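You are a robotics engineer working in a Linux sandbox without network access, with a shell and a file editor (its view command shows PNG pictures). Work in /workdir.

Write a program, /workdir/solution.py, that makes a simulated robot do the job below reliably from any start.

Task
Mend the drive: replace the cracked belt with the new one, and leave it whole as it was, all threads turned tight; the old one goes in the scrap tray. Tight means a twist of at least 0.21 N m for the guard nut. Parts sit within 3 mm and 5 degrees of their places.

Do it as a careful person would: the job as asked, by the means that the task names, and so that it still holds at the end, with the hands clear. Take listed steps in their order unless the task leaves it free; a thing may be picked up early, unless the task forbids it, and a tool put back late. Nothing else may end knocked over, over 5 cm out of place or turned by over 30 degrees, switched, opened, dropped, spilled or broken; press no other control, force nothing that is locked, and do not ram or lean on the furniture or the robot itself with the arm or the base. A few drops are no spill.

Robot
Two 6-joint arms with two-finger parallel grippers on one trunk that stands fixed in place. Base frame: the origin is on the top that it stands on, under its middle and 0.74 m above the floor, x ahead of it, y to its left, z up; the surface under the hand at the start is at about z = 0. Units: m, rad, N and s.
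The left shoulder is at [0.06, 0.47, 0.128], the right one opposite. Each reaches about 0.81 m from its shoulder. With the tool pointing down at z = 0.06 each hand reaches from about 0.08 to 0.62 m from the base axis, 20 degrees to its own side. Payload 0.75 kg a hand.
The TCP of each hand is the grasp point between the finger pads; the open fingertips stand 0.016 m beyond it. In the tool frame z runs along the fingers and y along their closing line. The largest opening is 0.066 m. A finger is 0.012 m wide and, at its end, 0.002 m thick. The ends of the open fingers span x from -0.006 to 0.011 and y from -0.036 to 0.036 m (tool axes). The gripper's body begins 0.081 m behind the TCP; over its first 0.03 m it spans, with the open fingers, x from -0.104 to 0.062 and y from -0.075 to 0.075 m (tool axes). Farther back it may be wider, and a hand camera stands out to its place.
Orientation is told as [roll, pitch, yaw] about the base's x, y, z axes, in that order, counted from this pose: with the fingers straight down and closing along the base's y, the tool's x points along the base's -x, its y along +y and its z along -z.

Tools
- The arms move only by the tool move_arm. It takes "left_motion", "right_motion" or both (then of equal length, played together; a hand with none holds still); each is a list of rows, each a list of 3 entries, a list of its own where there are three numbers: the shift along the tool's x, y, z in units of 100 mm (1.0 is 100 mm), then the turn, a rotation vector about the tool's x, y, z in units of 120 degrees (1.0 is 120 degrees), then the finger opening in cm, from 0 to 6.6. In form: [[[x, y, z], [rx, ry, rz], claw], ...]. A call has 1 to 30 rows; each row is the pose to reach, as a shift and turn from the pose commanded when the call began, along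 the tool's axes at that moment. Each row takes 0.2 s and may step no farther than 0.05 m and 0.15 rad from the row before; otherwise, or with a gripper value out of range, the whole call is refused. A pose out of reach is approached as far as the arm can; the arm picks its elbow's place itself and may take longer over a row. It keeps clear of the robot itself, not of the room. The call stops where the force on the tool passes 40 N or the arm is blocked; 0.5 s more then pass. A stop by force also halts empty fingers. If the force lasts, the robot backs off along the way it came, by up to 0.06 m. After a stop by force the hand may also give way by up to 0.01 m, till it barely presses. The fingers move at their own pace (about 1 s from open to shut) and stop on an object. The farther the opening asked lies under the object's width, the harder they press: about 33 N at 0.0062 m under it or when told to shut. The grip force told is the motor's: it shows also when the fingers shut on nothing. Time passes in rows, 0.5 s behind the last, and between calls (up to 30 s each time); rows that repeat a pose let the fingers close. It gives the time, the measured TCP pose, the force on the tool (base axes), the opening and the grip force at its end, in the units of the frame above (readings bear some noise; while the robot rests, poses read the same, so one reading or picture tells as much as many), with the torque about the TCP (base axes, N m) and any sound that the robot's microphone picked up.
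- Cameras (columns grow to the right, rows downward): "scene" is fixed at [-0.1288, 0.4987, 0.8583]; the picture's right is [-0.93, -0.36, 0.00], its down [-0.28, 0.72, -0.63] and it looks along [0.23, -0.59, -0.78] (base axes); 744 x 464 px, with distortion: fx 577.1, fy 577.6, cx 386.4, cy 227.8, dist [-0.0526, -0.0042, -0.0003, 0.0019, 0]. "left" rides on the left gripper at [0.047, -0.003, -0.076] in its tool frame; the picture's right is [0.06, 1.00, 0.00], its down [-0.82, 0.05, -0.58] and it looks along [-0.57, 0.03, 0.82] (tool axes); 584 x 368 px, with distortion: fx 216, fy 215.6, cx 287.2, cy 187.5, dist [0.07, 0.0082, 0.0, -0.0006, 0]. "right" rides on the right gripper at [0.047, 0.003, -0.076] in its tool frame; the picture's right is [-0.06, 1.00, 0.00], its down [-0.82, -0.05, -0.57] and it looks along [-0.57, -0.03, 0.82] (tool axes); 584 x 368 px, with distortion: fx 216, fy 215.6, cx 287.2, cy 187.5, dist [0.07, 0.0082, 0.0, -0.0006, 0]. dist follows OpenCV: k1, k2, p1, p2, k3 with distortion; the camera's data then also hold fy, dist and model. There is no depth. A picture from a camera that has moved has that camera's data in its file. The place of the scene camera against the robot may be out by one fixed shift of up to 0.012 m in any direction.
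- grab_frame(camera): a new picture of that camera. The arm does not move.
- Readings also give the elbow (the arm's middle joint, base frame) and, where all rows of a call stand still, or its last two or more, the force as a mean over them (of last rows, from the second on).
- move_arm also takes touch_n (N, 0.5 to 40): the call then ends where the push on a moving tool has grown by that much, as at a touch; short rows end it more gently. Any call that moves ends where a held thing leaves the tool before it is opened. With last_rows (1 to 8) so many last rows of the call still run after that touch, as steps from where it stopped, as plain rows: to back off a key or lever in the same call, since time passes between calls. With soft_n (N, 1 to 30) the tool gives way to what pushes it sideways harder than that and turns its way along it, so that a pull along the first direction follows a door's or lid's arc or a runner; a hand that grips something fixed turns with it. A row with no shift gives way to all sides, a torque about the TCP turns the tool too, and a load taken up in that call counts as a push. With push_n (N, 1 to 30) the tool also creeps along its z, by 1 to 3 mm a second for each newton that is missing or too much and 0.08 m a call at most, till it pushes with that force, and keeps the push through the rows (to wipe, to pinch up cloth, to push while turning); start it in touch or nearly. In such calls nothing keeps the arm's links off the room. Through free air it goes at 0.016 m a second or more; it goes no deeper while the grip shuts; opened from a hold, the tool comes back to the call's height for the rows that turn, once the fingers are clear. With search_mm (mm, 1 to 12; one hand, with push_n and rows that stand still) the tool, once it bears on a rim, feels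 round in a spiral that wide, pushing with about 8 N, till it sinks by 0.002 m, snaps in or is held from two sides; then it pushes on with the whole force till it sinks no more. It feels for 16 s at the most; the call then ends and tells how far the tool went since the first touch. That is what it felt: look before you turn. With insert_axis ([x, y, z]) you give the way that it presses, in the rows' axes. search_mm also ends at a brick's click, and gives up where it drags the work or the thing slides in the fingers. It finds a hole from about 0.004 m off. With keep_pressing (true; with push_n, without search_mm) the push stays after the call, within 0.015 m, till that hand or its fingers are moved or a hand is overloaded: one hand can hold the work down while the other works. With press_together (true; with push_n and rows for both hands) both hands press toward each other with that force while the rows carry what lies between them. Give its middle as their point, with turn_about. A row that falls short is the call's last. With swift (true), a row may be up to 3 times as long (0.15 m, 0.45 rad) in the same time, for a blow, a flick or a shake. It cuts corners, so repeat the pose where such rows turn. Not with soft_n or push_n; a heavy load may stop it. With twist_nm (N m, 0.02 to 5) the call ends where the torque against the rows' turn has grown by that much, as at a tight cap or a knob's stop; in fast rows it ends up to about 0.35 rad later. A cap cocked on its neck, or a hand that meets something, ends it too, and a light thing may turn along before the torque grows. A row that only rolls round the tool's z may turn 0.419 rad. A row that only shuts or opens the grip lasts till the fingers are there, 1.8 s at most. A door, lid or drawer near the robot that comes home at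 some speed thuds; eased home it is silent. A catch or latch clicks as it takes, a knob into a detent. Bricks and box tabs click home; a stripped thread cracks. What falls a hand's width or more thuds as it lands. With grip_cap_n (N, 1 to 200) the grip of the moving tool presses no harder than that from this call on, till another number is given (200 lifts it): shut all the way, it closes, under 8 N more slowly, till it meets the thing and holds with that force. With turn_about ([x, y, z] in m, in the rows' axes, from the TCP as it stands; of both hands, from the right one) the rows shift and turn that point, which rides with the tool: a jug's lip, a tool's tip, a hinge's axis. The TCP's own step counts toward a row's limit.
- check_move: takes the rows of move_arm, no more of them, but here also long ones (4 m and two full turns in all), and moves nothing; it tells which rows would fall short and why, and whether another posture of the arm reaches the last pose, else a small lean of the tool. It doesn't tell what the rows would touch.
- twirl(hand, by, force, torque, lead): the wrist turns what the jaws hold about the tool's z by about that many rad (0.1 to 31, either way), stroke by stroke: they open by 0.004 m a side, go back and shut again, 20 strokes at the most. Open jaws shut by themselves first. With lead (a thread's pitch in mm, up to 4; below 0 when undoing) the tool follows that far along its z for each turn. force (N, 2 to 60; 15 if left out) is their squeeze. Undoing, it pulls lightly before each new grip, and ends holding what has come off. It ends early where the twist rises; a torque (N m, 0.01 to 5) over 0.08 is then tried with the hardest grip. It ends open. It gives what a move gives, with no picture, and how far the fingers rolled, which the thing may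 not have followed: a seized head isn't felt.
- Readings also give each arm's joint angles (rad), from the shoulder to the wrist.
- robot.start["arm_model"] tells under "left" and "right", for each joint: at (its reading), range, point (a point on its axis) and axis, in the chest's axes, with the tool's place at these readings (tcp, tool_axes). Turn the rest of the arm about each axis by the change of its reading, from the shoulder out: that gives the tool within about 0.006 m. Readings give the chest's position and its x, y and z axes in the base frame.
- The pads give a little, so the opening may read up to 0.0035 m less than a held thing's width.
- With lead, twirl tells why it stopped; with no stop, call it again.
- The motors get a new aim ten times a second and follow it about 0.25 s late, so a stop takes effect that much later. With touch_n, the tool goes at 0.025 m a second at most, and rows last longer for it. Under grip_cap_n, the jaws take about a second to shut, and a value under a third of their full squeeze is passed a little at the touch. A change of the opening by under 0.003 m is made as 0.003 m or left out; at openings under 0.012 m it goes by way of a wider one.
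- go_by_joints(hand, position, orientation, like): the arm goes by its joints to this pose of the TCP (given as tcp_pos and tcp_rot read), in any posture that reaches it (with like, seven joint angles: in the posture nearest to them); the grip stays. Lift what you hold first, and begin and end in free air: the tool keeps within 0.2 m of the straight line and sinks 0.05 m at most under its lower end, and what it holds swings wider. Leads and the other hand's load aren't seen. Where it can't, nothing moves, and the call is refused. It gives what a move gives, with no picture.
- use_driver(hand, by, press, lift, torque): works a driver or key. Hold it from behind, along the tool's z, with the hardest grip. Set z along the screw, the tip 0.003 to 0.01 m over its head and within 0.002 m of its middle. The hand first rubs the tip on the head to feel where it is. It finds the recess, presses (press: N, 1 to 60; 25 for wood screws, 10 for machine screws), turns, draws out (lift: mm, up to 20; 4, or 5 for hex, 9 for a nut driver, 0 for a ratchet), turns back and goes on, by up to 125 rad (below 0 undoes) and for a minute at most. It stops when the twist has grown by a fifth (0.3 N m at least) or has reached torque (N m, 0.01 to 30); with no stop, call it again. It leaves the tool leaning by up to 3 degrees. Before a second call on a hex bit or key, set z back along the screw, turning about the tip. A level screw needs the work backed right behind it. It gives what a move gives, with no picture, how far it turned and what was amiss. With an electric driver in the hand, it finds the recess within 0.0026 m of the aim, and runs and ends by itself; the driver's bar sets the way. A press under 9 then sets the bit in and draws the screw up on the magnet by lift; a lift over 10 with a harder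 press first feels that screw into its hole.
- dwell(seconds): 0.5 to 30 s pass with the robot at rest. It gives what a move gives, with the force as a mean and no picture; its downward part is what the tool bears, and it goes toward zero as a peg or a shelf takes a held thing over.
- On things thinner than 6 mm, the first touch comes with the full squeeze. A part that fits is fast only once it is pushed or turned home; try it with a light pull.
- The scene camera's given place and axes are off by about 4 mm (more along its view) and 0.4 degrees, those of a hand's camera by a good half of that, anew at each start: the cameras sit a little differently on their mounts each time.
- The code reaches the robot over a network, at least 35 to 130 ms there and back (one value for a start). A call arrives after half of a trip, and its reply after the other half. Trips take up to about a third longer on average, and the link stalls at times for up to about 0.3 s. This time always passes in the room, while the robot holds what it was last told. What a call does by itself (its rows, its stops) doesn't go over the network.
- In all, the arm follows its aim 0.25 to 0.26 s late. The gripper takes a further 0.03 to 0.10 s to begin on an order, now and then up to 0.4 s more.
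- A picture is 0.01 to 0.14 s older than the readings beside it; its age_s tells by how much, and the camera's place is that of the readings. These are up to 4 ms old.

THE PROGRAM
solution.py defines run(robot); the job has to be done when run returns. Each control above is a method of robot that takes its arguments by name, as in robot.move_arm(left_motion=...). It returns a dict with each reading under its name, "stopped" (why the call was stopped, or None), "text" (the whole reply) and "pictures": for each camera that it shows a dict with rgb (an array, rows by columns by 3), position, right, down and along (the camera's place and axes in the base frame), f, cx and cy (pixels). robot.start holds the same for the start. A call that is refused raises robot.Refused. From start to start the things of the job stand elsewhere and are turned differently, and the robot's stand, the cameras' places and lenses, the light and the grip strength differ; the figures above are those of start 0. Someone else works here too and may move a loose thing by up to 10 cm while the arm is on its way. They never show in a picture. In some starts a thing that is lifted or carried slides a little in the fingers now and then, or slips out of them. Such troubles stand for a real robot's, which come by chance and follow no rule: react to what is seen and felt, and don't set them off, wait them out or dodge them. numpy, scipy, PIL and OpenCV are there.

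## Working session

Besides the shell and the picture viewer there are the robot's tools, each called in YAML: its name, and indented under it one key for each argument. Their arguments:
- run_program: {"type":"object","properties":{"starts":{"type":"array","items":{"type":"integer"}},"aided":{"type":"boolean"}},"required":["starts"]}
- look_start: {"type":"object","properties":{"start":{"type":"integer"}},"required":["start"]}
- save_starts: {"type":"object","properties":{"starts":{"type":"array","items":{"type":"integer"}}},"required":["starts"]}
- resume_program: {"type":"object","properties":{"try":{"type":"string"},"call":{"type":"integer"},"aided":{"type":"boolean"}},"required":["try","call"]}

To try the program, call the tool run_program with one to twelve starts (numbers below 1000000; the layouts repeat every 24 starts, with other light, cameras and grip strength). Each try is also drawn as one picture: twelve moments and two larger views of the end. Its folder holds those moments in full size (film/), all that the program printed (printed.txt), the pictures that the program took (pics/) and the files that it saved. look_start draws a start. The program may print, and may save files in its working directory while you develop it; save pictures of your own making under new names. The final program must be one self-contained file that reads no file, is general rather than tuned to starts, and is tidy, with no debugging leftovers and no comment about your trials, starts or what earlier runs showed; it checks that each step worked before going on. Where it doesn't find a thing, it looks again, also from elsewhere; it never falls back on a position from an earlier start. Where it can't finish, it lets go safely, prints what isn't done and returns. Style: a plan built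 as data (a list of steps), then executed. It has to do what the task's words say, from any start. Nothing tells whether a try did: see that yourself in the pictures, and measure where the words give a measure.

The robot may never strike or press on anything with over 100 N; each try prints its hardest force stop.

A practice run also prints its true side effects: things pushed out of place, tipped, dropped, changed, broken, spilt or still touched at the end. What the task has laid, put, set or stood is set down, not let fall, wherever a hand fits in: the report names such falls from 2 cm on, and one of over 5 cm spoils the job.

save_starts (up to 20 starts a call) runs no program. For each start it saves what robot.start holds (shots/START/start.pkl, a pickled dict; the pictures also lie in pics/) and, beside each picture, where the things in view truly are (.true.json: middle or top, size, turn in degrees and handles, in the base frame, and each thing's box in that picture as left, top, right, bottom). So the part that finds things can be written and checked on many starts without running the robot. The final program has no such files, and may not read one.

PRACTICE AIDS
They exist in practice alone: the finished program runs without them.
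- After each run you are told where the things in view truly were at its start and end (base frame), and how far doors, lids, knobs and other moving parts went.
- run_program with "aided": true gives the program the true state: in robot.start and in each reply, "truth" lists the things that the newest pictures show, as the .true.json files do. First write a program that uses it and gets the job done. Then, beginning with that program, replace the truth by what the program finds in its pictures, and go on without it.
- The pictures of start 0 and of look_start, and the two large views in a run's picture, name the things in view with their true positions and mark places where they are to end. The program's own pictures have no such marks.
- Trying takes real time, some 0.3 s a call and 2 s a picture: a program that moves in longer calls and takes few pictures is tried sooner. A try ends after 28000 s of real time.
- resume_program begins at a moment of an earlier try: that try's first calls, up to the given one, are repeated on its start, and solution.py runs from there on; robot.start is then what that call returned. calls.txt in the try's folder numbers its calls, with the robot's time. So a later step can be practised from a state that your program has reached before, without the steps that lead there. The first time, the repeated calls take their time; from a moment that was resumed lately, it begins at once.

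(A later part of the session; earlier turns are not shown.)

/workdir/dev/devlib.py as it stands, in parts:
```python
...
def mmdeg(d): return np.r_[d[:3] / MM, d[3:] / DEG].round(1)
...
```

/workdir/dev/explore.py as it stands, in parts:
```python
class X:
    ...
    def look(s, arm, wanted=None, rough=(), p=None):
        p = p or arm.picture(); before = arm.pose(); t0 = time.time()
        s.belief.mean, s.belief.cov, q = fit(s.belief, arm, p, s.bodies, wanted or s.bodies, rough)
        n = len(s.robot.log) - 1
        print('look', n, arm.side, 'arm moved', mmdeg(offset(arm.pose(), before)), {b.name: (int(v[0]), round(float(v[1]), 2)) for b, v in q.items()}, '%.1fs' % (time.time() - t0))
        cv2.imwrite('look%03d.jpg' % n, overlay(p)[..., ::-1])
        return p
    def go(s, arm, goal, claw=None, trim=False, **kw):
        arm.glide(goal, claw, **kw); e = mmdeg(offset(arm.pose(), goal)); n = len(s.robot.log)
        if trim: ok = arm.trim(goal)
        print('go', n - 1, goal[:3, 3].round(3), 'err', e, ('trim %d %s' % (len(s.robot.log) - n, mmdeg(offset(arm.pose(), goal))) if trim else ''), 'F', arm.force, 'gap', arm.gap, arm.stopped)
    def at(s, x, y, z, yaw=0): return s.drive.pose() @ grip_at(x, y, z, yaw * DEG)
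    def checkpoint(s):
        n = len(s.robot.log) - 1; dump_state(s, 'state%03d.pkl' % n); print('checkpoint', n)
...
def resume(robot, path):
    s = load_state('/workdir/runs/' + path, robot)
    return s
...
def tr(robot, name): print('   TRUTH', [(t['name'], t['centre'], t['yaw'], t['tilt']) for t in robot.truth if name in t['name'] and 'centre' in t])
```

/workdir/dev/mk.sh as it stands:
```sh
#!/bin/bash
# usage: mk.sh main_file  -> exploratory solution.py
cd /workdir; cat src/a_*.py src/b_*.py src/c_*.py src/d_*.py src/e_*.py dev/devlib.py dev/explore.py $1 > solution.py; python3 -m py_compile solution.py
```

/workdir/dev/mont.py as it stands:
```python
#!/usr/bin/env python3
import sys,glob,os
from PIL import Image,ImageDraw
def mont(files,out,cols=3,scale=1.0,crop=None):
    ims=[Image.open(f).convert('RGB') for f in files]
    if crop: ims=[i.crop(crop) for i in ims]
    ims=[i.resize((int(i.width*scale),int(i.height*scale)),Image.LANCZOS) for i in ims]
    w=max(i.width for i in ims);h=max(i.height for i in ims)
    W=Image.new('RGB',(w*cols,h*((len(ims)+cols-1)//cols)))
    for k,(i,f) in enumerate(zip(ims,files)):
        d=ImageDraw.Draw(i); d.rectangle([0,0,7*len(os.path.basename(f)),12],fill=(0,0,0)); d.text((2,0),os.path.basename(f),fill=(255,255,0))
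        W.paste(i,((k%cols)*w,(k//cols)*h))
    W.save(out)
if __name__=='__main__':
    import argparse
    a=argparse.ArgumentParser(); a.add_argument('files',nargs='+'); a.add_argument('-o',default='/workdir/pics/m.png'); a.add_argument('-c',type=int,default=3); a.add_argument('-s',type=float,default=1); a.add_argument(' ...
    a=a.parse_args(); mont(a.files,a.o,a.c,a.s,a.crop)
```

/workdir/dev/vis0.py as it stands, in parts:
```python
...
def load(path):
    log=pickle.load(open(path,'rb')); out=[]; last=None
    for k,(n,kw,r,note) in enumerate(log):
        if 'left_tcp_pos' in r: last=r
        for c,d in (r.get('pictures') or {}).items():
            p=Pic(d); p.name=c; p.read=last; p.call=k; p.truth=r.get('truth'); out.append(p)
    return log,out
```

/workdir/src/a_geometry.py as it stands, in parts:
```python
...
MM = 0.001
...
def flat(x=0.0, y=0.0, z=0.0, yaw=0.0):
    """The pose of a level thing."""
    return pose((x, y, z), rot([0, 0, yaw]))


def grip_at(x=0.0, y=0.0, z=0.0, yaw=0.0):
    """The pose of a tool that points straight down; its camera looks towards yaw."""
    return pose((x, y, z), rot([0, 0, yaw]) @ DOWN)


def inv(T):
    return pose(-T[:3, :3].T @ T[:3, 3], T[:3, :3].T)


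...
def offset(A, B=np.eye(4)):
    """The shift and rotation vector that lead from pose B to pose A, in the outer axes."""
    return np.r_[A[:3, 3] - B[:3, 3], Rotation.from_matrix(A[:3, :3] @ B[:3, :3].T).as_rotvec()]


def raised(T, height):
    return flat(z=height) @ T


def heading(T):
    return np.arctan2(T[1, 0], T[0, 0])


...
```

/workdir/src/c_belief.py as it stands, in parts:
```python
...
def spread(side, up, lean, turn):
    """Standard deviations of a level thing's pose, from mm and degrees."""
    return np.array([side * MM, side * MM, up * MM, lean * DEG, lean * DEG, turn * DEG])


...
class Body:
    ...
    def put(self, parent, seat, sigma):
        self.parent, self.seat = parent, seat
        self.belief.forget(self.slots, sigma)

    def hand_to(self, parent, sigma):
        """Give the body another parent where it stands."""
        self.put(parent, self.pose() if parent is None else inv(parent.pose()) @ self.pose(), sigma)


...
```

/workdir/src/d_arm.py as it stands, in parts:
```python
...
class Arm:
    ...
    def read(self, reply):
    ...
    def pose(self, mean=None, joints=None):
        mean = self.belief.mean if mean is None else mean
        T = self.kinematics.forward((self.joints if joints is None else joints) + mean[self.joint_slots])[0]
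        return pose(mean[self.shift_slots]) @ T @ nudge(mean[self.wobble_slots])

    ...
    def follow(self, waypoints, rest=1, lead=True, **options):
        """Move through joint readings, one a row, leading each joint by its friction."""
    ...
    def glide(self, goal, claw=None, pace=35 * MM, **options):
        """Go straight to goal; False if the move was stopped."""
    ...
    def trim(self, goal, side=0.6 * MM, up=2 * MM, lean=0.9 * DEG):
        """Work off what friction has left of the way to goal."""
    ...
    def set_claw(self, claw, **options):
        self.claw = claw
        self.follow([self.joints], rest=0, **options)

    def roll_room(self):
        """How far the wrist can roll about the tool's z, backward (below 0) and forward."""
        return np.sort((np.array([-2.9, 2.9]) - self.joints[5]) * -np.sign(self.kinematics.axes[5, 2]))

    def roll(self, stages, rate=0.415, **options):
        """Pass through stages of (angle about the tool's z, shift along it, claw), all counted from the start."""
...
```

View /workdir/pics/m.png

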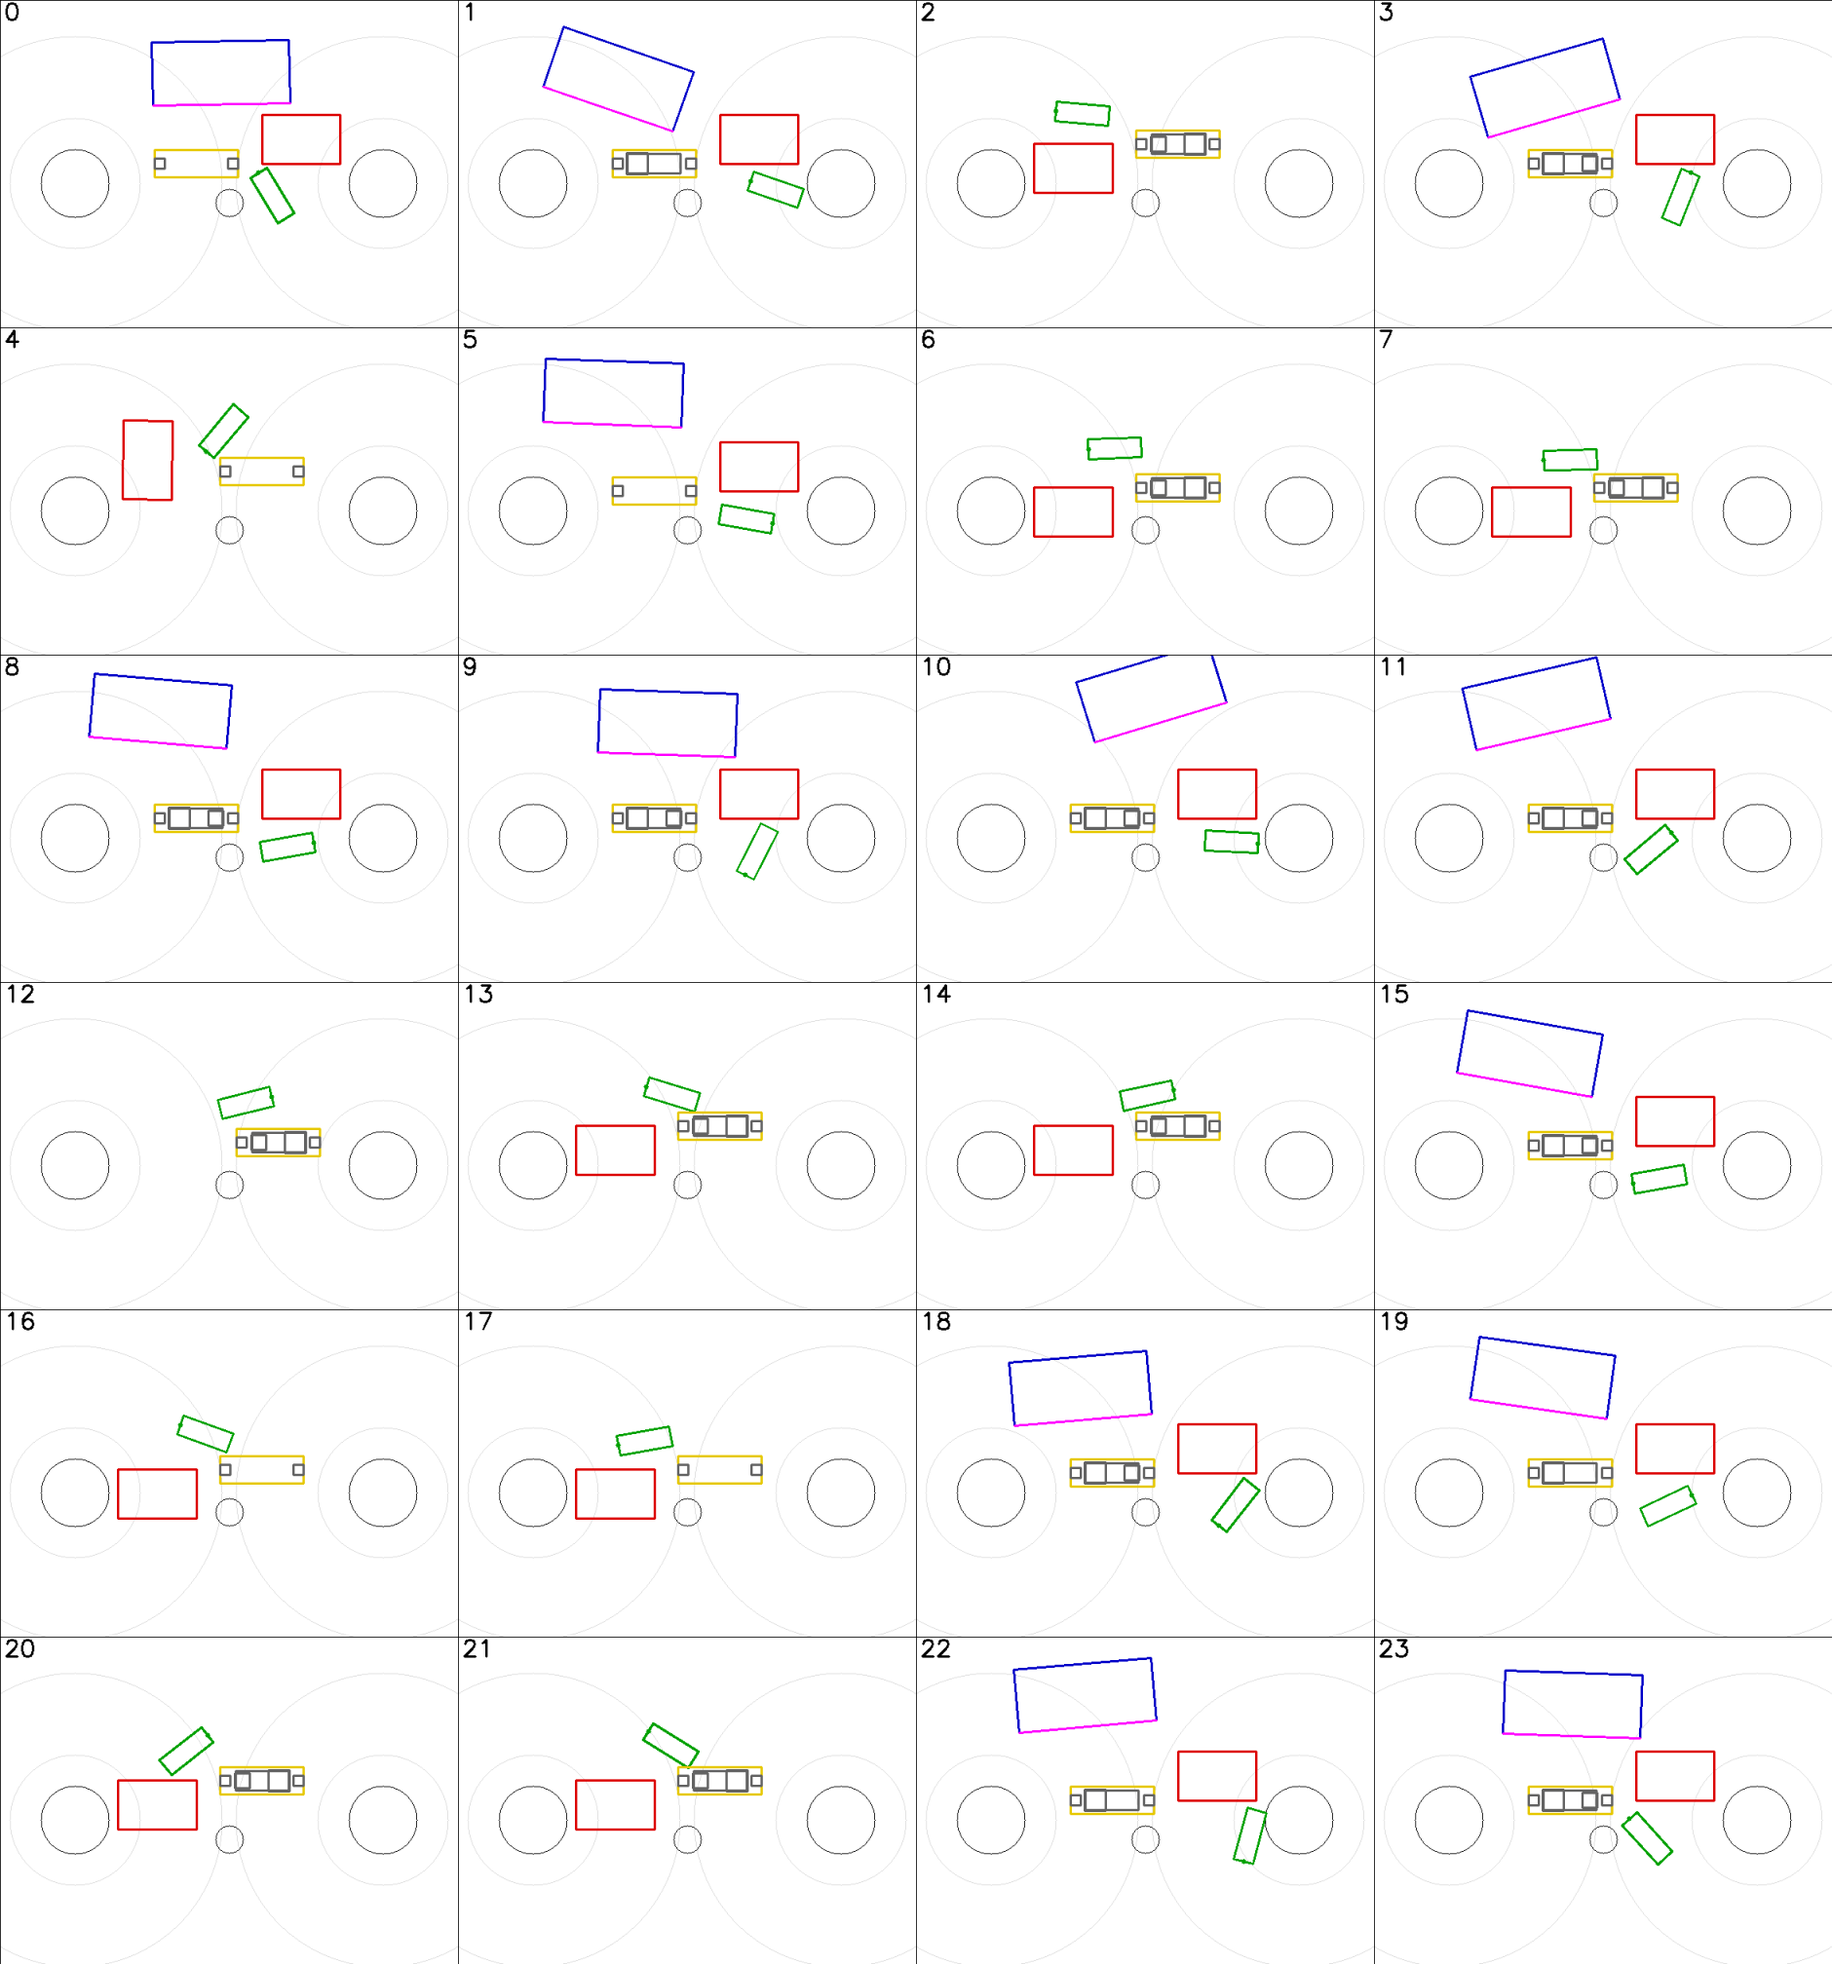

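```bash
cd /workdir && python3 -c "
import pickle,numpy as np
s=pickle.load(open('shots/0/start.pkl','rb'))
print(s['arm_model']['left']['range'], s['arm_model']['left']['axis'], s['arm_model']['left']['point'], s['arm_model']['left']['at'], s['arm_model']['left']['tcp'])
"; ls runs/012_start0/pics | tail -20; ls runs/011_start0/pics | tail; cat dev/t4.py | head -70
```

```text
[[-3.05433, 3.05433], [-1.81514, 1.22173], [0.0, 0.0], [0.03491, 3.10669], [-3.05433, 3.05433], [-1.8326, 2.19911], [-3.05433, 3.05433]] [[0.0, 0.0, -1.0], [0.7666, 0.6421, 0.0], [0.0, 0.0, 0.0], [0.7666, 0.6421, 0.0], [-0.6277, 0.7493, -0.211], [0.7666, 0.6421, -0.0002], [0.0073, -0.0084, 0.9999]] [[0.06, 0.47, -0.048], [0.06, 0.47, 0.0], [0.06, 0.47, 0.0], [0.1237, 0.394, 0.2894], [0.2492, 0.2441, 0.3316], [0.312, 0.1692, 0.3527], [0.3112, 0.17, 0.2479]] [0.87354, 0.13422, 0.0, 1.224, 0.00017, 1.79455, 0.87214] [0.3106, 0.1708, 0.1529]
205_left.json
205_left.png
207_left.json
207_left.png
209_left.json
209_left.png
217_left.json
217_left.png
220_left.json
220_left.png
222_left.json
222_left.png
224_left.json
224_left.png
226_left.json
226_left.png
229_left.json
229_left.png
231_left.json
231_left.png
150_left.json
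150_left.png
152_left.json
152_left.png
154_left.json
154_left.png
156_left.json
156_left.png
159_left.json
159_left.png
import sys; sys.path.insert(0,'/workdir/dev')
from edge0 import *
P0=dict(gx=.128,gy=.041,gb=.001,hx=.024,hy=.0065,hz=.130,hb=.002,nr=.0147,nz0=.114,nz1=.126,fx=.160,fy=.050,fz=.005,bx=.134,by=.046,px=.137,py=.051,pz=.050,pz0=.046,skirt=.09)
def model(P,like=None):
    g=lambda k:P[k]
    S=[box(-g('gx'),g('gx'),-g('gy')+.002,g('gy')-.002,.105,.108,YELLOW)]+[box(-g('gx'),g('gx'),*sorted([sg*g('gy'),sg*(g('gy')-.003)]),g('skirt'),.108,YELLOW,bevel=g('gb')) for sg in(-1,1)]
    S+=[box(-g('hx'),g('hx'),-g('hy'),g('hy'),.108,g('hz'),BLACK,bevel=g('hb'))]
    for x in (-.112,.112): S+=[disc(x,g('nr'),g('nz0'),g('nz1'),BLACK),disc(x,.009,.108,g('nz0'),BLACK,16),disc(x,.007,g('pz'),.105,METAL,6,False)]
    S+=[box(-g('fx'),g('fx'),-g('fy'),g('fy'),0,g('fz'),NAVY),box(-g('bx'),g('bx'),-g('by'),g('by'),g('fz'),g('pz0'),BLUE),box(-g('px'),g('px'),-g('py'),g('py'),g('pz0'),g('pz'),METAL)]
    S+=[disc(-.052,.031,.052,.076,BLACK,16,False),disc(.06,.021,.052,.076,BLACK,16,False)]
    return Shape(S,like)
def fitcam(p,parts,mask,sig=np.r_[[.008]*3,[.04]*3],Ls=(14,10,7,4,3,2),first=True):
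    T0=p.T.copy(); x=np.zeros(6)
    for it,L in enumerate(([0] if first else [])+list(Ls)):
        E=outline(p,parts,mask)
        if E is None or len(E['u'])<20: return None
        if L==0:
            d,sc=coarse(p,E,mask); s=E['n']@d; ok=np.full(len(s),.1); L=100
        else: s,ok=find(p,E['u'],E['n'],E['paint'],L,mask)
        J=-jac(p,E['X'],E['n'],p.T[:3,3]); dx=np.zeros(6)
        for k in range(4):
            r=s-J@dx; w=ok*E['w']/(1+(r/(L/(1.5 if k==0 else 4)))**2)/max(.5,L/4 if L<50 else 1)**2
            H=J.T@(J*w[:,None])+np.diag(1/sig**2); dx=np.linalg.solve(H,J.T@(w*s)-x/sig**2)
        x+=dx; p.T=nudge(T0,x)
    p.H=J.T@(J*w[:,None]); p.E=E; p.s=r; p.ok=ok; p.x=x
    return x
def loadall(runs):
    out=[]
    for run in runs:
        log,pics=load(f'/workdir/runs/{run}/log.pkl')
        g=[t for t in log[0][2]['truth'] if t['name']=='belt guard'][0]
        D=flat(*g['centre'][:2],np.radians(g['yaw']))
        for side in ('left','right'):
            hp=[p for p in pics[3:] if p.name==side]
            if not hp: continue
            M,m,r=fit_mount([p for p in hp if p.read[side+'_finger_gap']>.025][:6],side); print(run,side,(m*1000).round(1),r)
            for p in hp:
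                p.M=M; p.mask=finger_mask(p,M,p.read[side+'_finger_gap']); p.D=D; p.run=run; p.T=p.told@inv(MOUNT[side])@M; p.log=log; out.append(p)
    return out
if __name__=='__main__':
    pics=loadall([f'005_start{s}' for s in (0,2,5)]); P=dict(P0); keys=list(P)
    import time
    for rnd in range(5):
        sh=model(P); der={k:(model({**P,k:P[k]+1e-5},sh).X-sh.X)/1e-5 for k in keys}
        H=np.diag([1/(.0002 if k in('gx','gy','nz1','skirt') else .004)**2 for k in keys]); b=H@np.array([P0[k]-P[k] for k in keys]); t0=time.time(); good=[]
        for p in pics:
            x=fitcam(p,[(sh,p.D)],p.mask,first=rnd==0,Ls=(14,10,7,4,3) if rnd==0 else (6,4,3))
            if x is None: continue
            good.append(p); E=p.E; L=(6,4,3,2,2)[rnd]; E=p.E=outline(p,[(sh,p.D)],p.mask); s,ok=find(p,E['u'],E['n'],E['paint'],L,p.mask); p.s,p.ok=s,ok
            J=jac(p,E['X'],E['n'],p.T[:3,3]); Jg=np.array([(J[:,:3]*(der[k][E['i']]@p.D[:3,:3].T)).sum(1) for k in keys]).T
            w=ok*E['w']/(1+(s/(L/2))**2)/.5**2; A=J.T@(J*w[:,None])+np.diag(1/np.r_[[.008]*3,[.04]*3]**2); B=J.T@(Jg*w[:,None])
            H+=Jg.T@(Jg*w[:,None])-B.T@np.linalg.solve(A,B); b+=Jg.T@(w*s)-B.T@np.linalg.solve(A,J.T@(w*s))
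        d=np.linalg.solve(H,b)
        for k,v in zip(keys,d): P[k]+=v
        P['gb']=np.clip(P['gb'],.0002,.0014)
        print(rnd,{k:round(float(v)*1000,2) for k,v in P.items()},np.median(np.abs(np.concatenate([p.s[p.ok>.5] for p in good]))),time.time()-t0)
    pickle.dump(good,open('/workdir/dev/fit005.pkl','wb'))
    ims=[draw(p,p.E,p.s,p.ok)[:440,284:884] for p in good[2::5][:15]]
    cv2.imwrite('/workdir/pics/m.png',np.vstack([np.hstack(ims[i:i+3]) for i in range(0,12,3)])[...,::-1])
```

```bash
cd /workdir && python3 dev/mont.py $(ls runs/012_start0/pics/*.png | tail -6) -c 2 -s 1.6
```

```text
(no output)
```

View /workdir/pics/m.png

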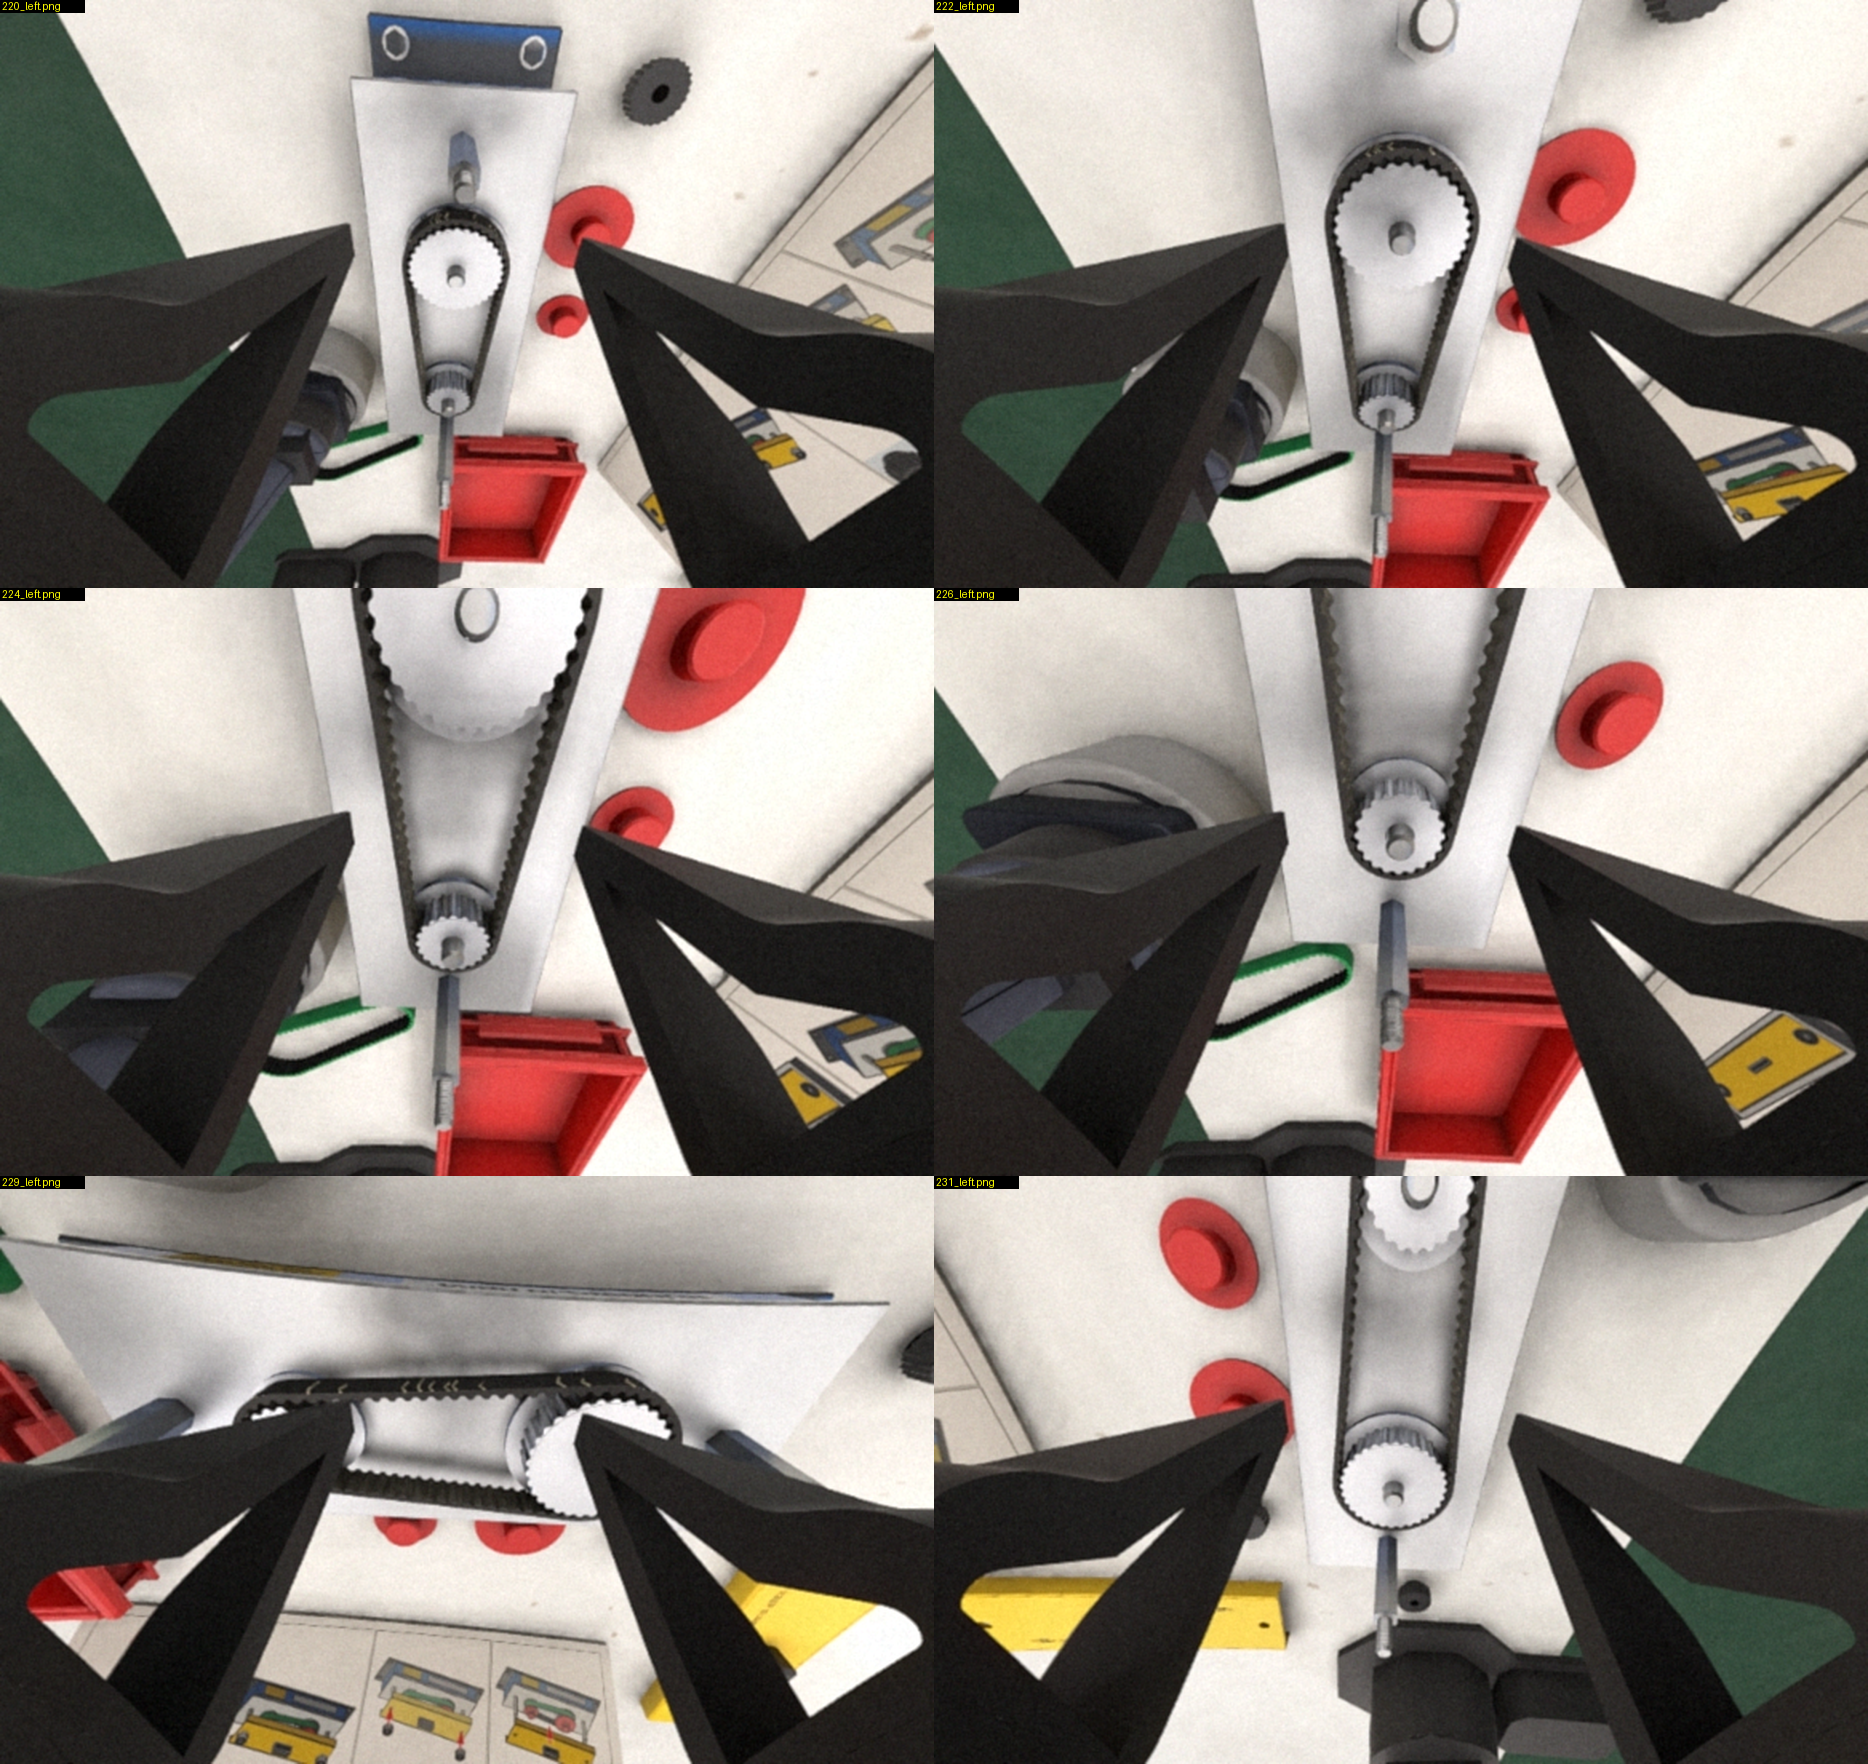

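```bash
cd /workdir && cat > dev/m9.py <<'E'
def main(robot):
    s = resume(robot, '012_start0/state066.pkl'); a = s.near; B = s.belief
    D = lambda: s.drive.pose()
    def goal(b, x, y, z): 
        T = D() @ flat(x * MM, y * MM, z * MM); held = inv(a.pose()) @ b.pose()
        if b is not s.guard: T = T @ flat(yaw=heading(inv(D()) @ s.at(0, 0, 0) @ held))
        return T @ inv(held)
    def where(tag, b): print(tag, b.name, mmdeg(offset(inv(D()) @ b.pose())), a.force, a.torque, a.gap, a.stopped, robot.log[-1][2]['clock'])
    def pick(b, z, yaw, claw):
        G = lambda h: grip_at(*b.pose()[:2, 3], z + h, yaw)
        s.go(a, G(.15), claw=claw); s.go(a, G(.05)); s.look(a, [b]); s.go(a, G(0), trim=True, pace=.01); a.set_claw(0); s.look(a, [b]); b.hand_to(a, spread(1, 1, 1, 1 if b is s.guard else 0)); s.go(a, raised(a.pose(), .15))
    def probe(b, x0, z0, top, offsets, name):
        for dx, dy in offsets:
            print('=====', b.name, dx, dy)
            a.glide(goal(b, x0 + dx, dy, top + 25), pace=.01); s.look(a, [b, s.drive] + ([s.old] if b in s.fl else [s.guard] if b in s.nuts else s.fl))
            g = goal(b, x0 + dx, dy, top + 4); a.glide(g, pace=.007); a.trim(g, side=.4 * MM); where('above', b); s.look(a, [b]); tr(robot, name)
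            a.glide(goal(b, x0 + dx, dy, z0 - 4), pace=.002); where('down', b); s.look(a, [b]); tr(robot, name)
            if (dx, dy) != offsets[-1]: a.glide(raised(a.pose(), .025), pace=.005); where('up', b)
    for f, x, offs in zip(s.fl, (-52, 60), (((0, 3), (0, 2), (0, 1), (0, 0)), ((2, 2),))):
        pick(f, .022, -1.57, .04)
        s.go(a, s.at(x * MM, 0, .17))
        probe(f, x, 73, 83, offs, 'flange')
        if f is s.fl[1]: a.follow([a.joints] * 2, push_n=12, search_mm=5); where('searched', f)
        for n in (10, 20, 30):
            a.follow([a.joints] * 6, push_n=n); where('pushed %d' % n, f)
            if 'heard' in a.text: break
        s.look(a, [f]); tr(robot, 'flange')
        a.set_claw(.04); f.put(s.drive, flat(x * MM, 0, .073), spread(.2, .2, .1, 0)); s.go(a, raised(a.pose(), .08)); s.look(a, [f, s.drive]); tr(robot, 'flange')
    s.checkpoint()
    s.go(a, grip_at(.2, .3, .2, -1))
    pick(s.guard, .038, heading(s.guard.pose()), .04)
    s.go(a, grip_at(.2, .3, .2, -1.57)); s.go(a, s.at(0, 0, .19))
    probe(s.guard, 0, 90, 107, ((0, 3), (0, 2), (2, 0), (0, 1), (0, 0)), 'belt guard')
    if (inv(D()) @ s.guard.pose())[2, 3] > .094: a.follow([a.joints] * 2, push_n=8, search_mm=5); where('searched', s.guard)
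    a.set_claw(.04); s.guard.put(s.drive, flat(0, 0, .09), spread(1, .2, .1, .5)); s.go(a, raised(a.pose(), .06)); s.look(a, [s.guard, s.drive]); tr(robot, 'guard')
    s.checkpoint()
    for nut, x, offs in zip(s.nuts, (-112, 112), (((0, 3), (0, 2), (0, 1), (0, 0)), ((0, 0),))):
        pick(nut, .021, -1.57, .045)
        s.go(a, s.at(x * MM, 0, .18))
        probe(nut, x, 115, 122, offs, 'nut')
        s.checkpoint()
        lo, hi = a.roll_room(); a.roll([(lo, 0, .022), (lo, 0, .038)]); span = hi - lo; where('rolled back', nut)
        for k in range(9):
            before = a.pose(); dn = span / 2 / np.pi * 1.25 * MM
            a.roll([(0, 0, .022), (span, dn, .022)], twist_nm=.12); where('stroke %d' % k, nut); print(a.joints.round(2))
            if a.stopped: break
            a.roll([(0, 0, .038), (-span, 0, .038)])
        s.look(a, [s.guard]); tr(robot, 'nut'); s.checkpoint()
        a.read(robot.twirl(hand=a.side, by=3, torque=.3, lead=1.25)); where('twirled', nut)
        a.claw = .045; nut.put(s.drive, flat(x * MM, 0, .108), spread(.2, 1, .1, 0)); s.go(a, raised(a.pose(), .05)); s.go(a, s.at(x * MM, 0, .18)); s.look(a, [s.guard, nut]); tr(robot, 'nut')
    s.checkpoint()
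E
dev/mk.sh dev/m9.py
```

```text
(no output)
```

resume_program:
  try: "012_start0"
  call: 194
  aided: true

```text
start 0: the program ran to its end; ended at 783 s after 302 calls; force stops 4, the hardest at 46 N; side effects: none; picture: runs/015_start0/film.png
truly, at the start (base frame, m): new belt middle [0.023, -0.132, 0.008], turned 31.0 degrees; belt guard middle [0.12, 0.1, 0.11], turned -90.0 degrees; guard nut middle [0.12, 0.212, 0.117], turned -90.0 degrees; guard nut middle [0.12, -0.012, 0.117], turned -90.0 degrees; scrap tray top [0.195, -0.22, 0.008], turned 90.0 degrees; leaflet middle [0.397, 0.025, 0.133], turned -89.0 degrees; scrap tray middle [0.195, -0.22, 0.023], turned -90.0 degrees
truly, at the end (base frame, m): new belt middle [0.023, -0.132, 0.008], turned 31.0 degrees; belt guard middle [0.119, 0.101, 0.11], turned -90.0 degrees; guard nut middle [0.12, 0.212, 0.123], turned -150.0 degrees; guard nut middle [0.12, -0.012, 0.117], turned 138.0 degrees; scrap tray top [0.195, -0.22, 0.008], turned 90.0 degrees; scrap tray middle [0.195, -0.22, 0.023], turned -90.0 degrees; leaflet middle [0.429, 0.033, 0.133], turned -96.0 degrees
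 4, the hardest at 46 N
   [289 move_arm] stops so far: 4, the hardest at 46 N
stroke 2 nut1 [116.4   1.1 112.5   0.   -1.3  28.2] [-0.2  0.  -0.8] [0.   0.2  0.06] 0.0287 None 702.1
[ 1.45  0.46  1.22  0.    1.44 -2.89]
   [290 move_arm] stops so far: 4, the hardest at 46 N
   [291 move_arm] stops so far: 4, the hardest at 46 N
stroke 3 nut1 [116.4   1.3 111.9  -0.1  -1.5  28.9] [ 0.3 -4.4  0.4] [0.03 0.29 0.04] 0.0287 None 711.8
[ 1.45  0.45  1.23  0.01  1.43 -2.88]
   [292 move_arm] stops so far: 4, the hardest at 46 N
   [293 move_arm] stops so far: 4, the hardest at 46 N
stroke 4 nut1 [116.3   1.1 111.4  -0.2  -1.5  28.9] [ 1.1 -1.   0. ] [0.07 0.34 0.05] 0.0287 None 721.4
[ 1.45  0.45  1.23  0.01  1.43 -2.88]
   [294 move_arm] stops so far: 4, the hardest at 46 N
   [295 move_arm] stops so far: 4, the hardest at 46 N
stroke 5 nut1 [116.5   1.  111.   -0.2  -1.4  28.9] [ 0.4 -1.2  0.7] [0.03 0.37 0.06] 0.0287 None 730.1
[ 1.45  0.45  1.23  0.01  1.43 -2.88]
   [296 move_arm] stops so far: 4, the hardest at 46 N
   [297 move_arm] stops so far: 4, the hardest at 46 N | stopped in row 10 (left hand): the torque grew by the amount asked; the commanded pose is now the measured one
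stroke 6 nut1 [108.5   2.  110.6   0.3   0.5 160.8] [-0.3 -1.7  5.2] [-0.13 -0.26 -0.15] 0.0287 stopped in row 10 (left hand): the torque grew by the amount asked; the commanded pose is now the measured one 738.4
[ 1.45  0.45  1.23  0.01  1.44 -0.58]
look 298 left arm moved [ 0.7 -0.6  0.2 -0.1 -0.1 -0.1] {'guard': (309, 0.98)} 0.2s
   TRUTH [('guard nut', [0.12, 0.212, 0.123], -150.0, 0), ('guard nut', [0.12, -0.012, 0.117], 146.0, 0)]
checkpoint 298
   [299 twirl] stops so far: 4, the hardest at 46 N | fingers rolled: 1.169 | strokes: 4 | stopped: the twist at the wrist rose to the torque asked for
twirled nut1 [112.9   4.  107.5   0.5  -0.   92.9] [ 0.5 -0.1  0.4] [ 0.1  -0.03 -0.03] 0.0657 the twist at the wrist rose to the torque asked for 777.4
   [300 move_arm] stops so far: 4, the hardest at 46 N
go 300 [ 0.12  -0.012  0.186] err [ 0.4 -2.4  0.3 -0.1 -0.1  0. ]  F [-0.2  4.5 -3.7] gap 0.0446 None
   [301 move_arm] stops so far: 4, the hardest at 46 N
go 301 [ 0.119 -0.011  0.18 ] err [-2.7  0.2 -7.2  0.9  0.3 -0.7]  F [-0.4  0.8 -0.7] gap 0.0446 None
look 302 left arm moved [-0.3  0.1  0.5 -0.3 -0.1  0. ] {'guard': (328, 0.99), 'nut1': (160, 1.0)} 0.2s
   TRUTH [('guard nut', [0.12, 0.212, 0.123], -150.0, 0), ('guard nut', [0.12, -0.012, 0.117], 138.0, 0)]
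checkpoint 302
```

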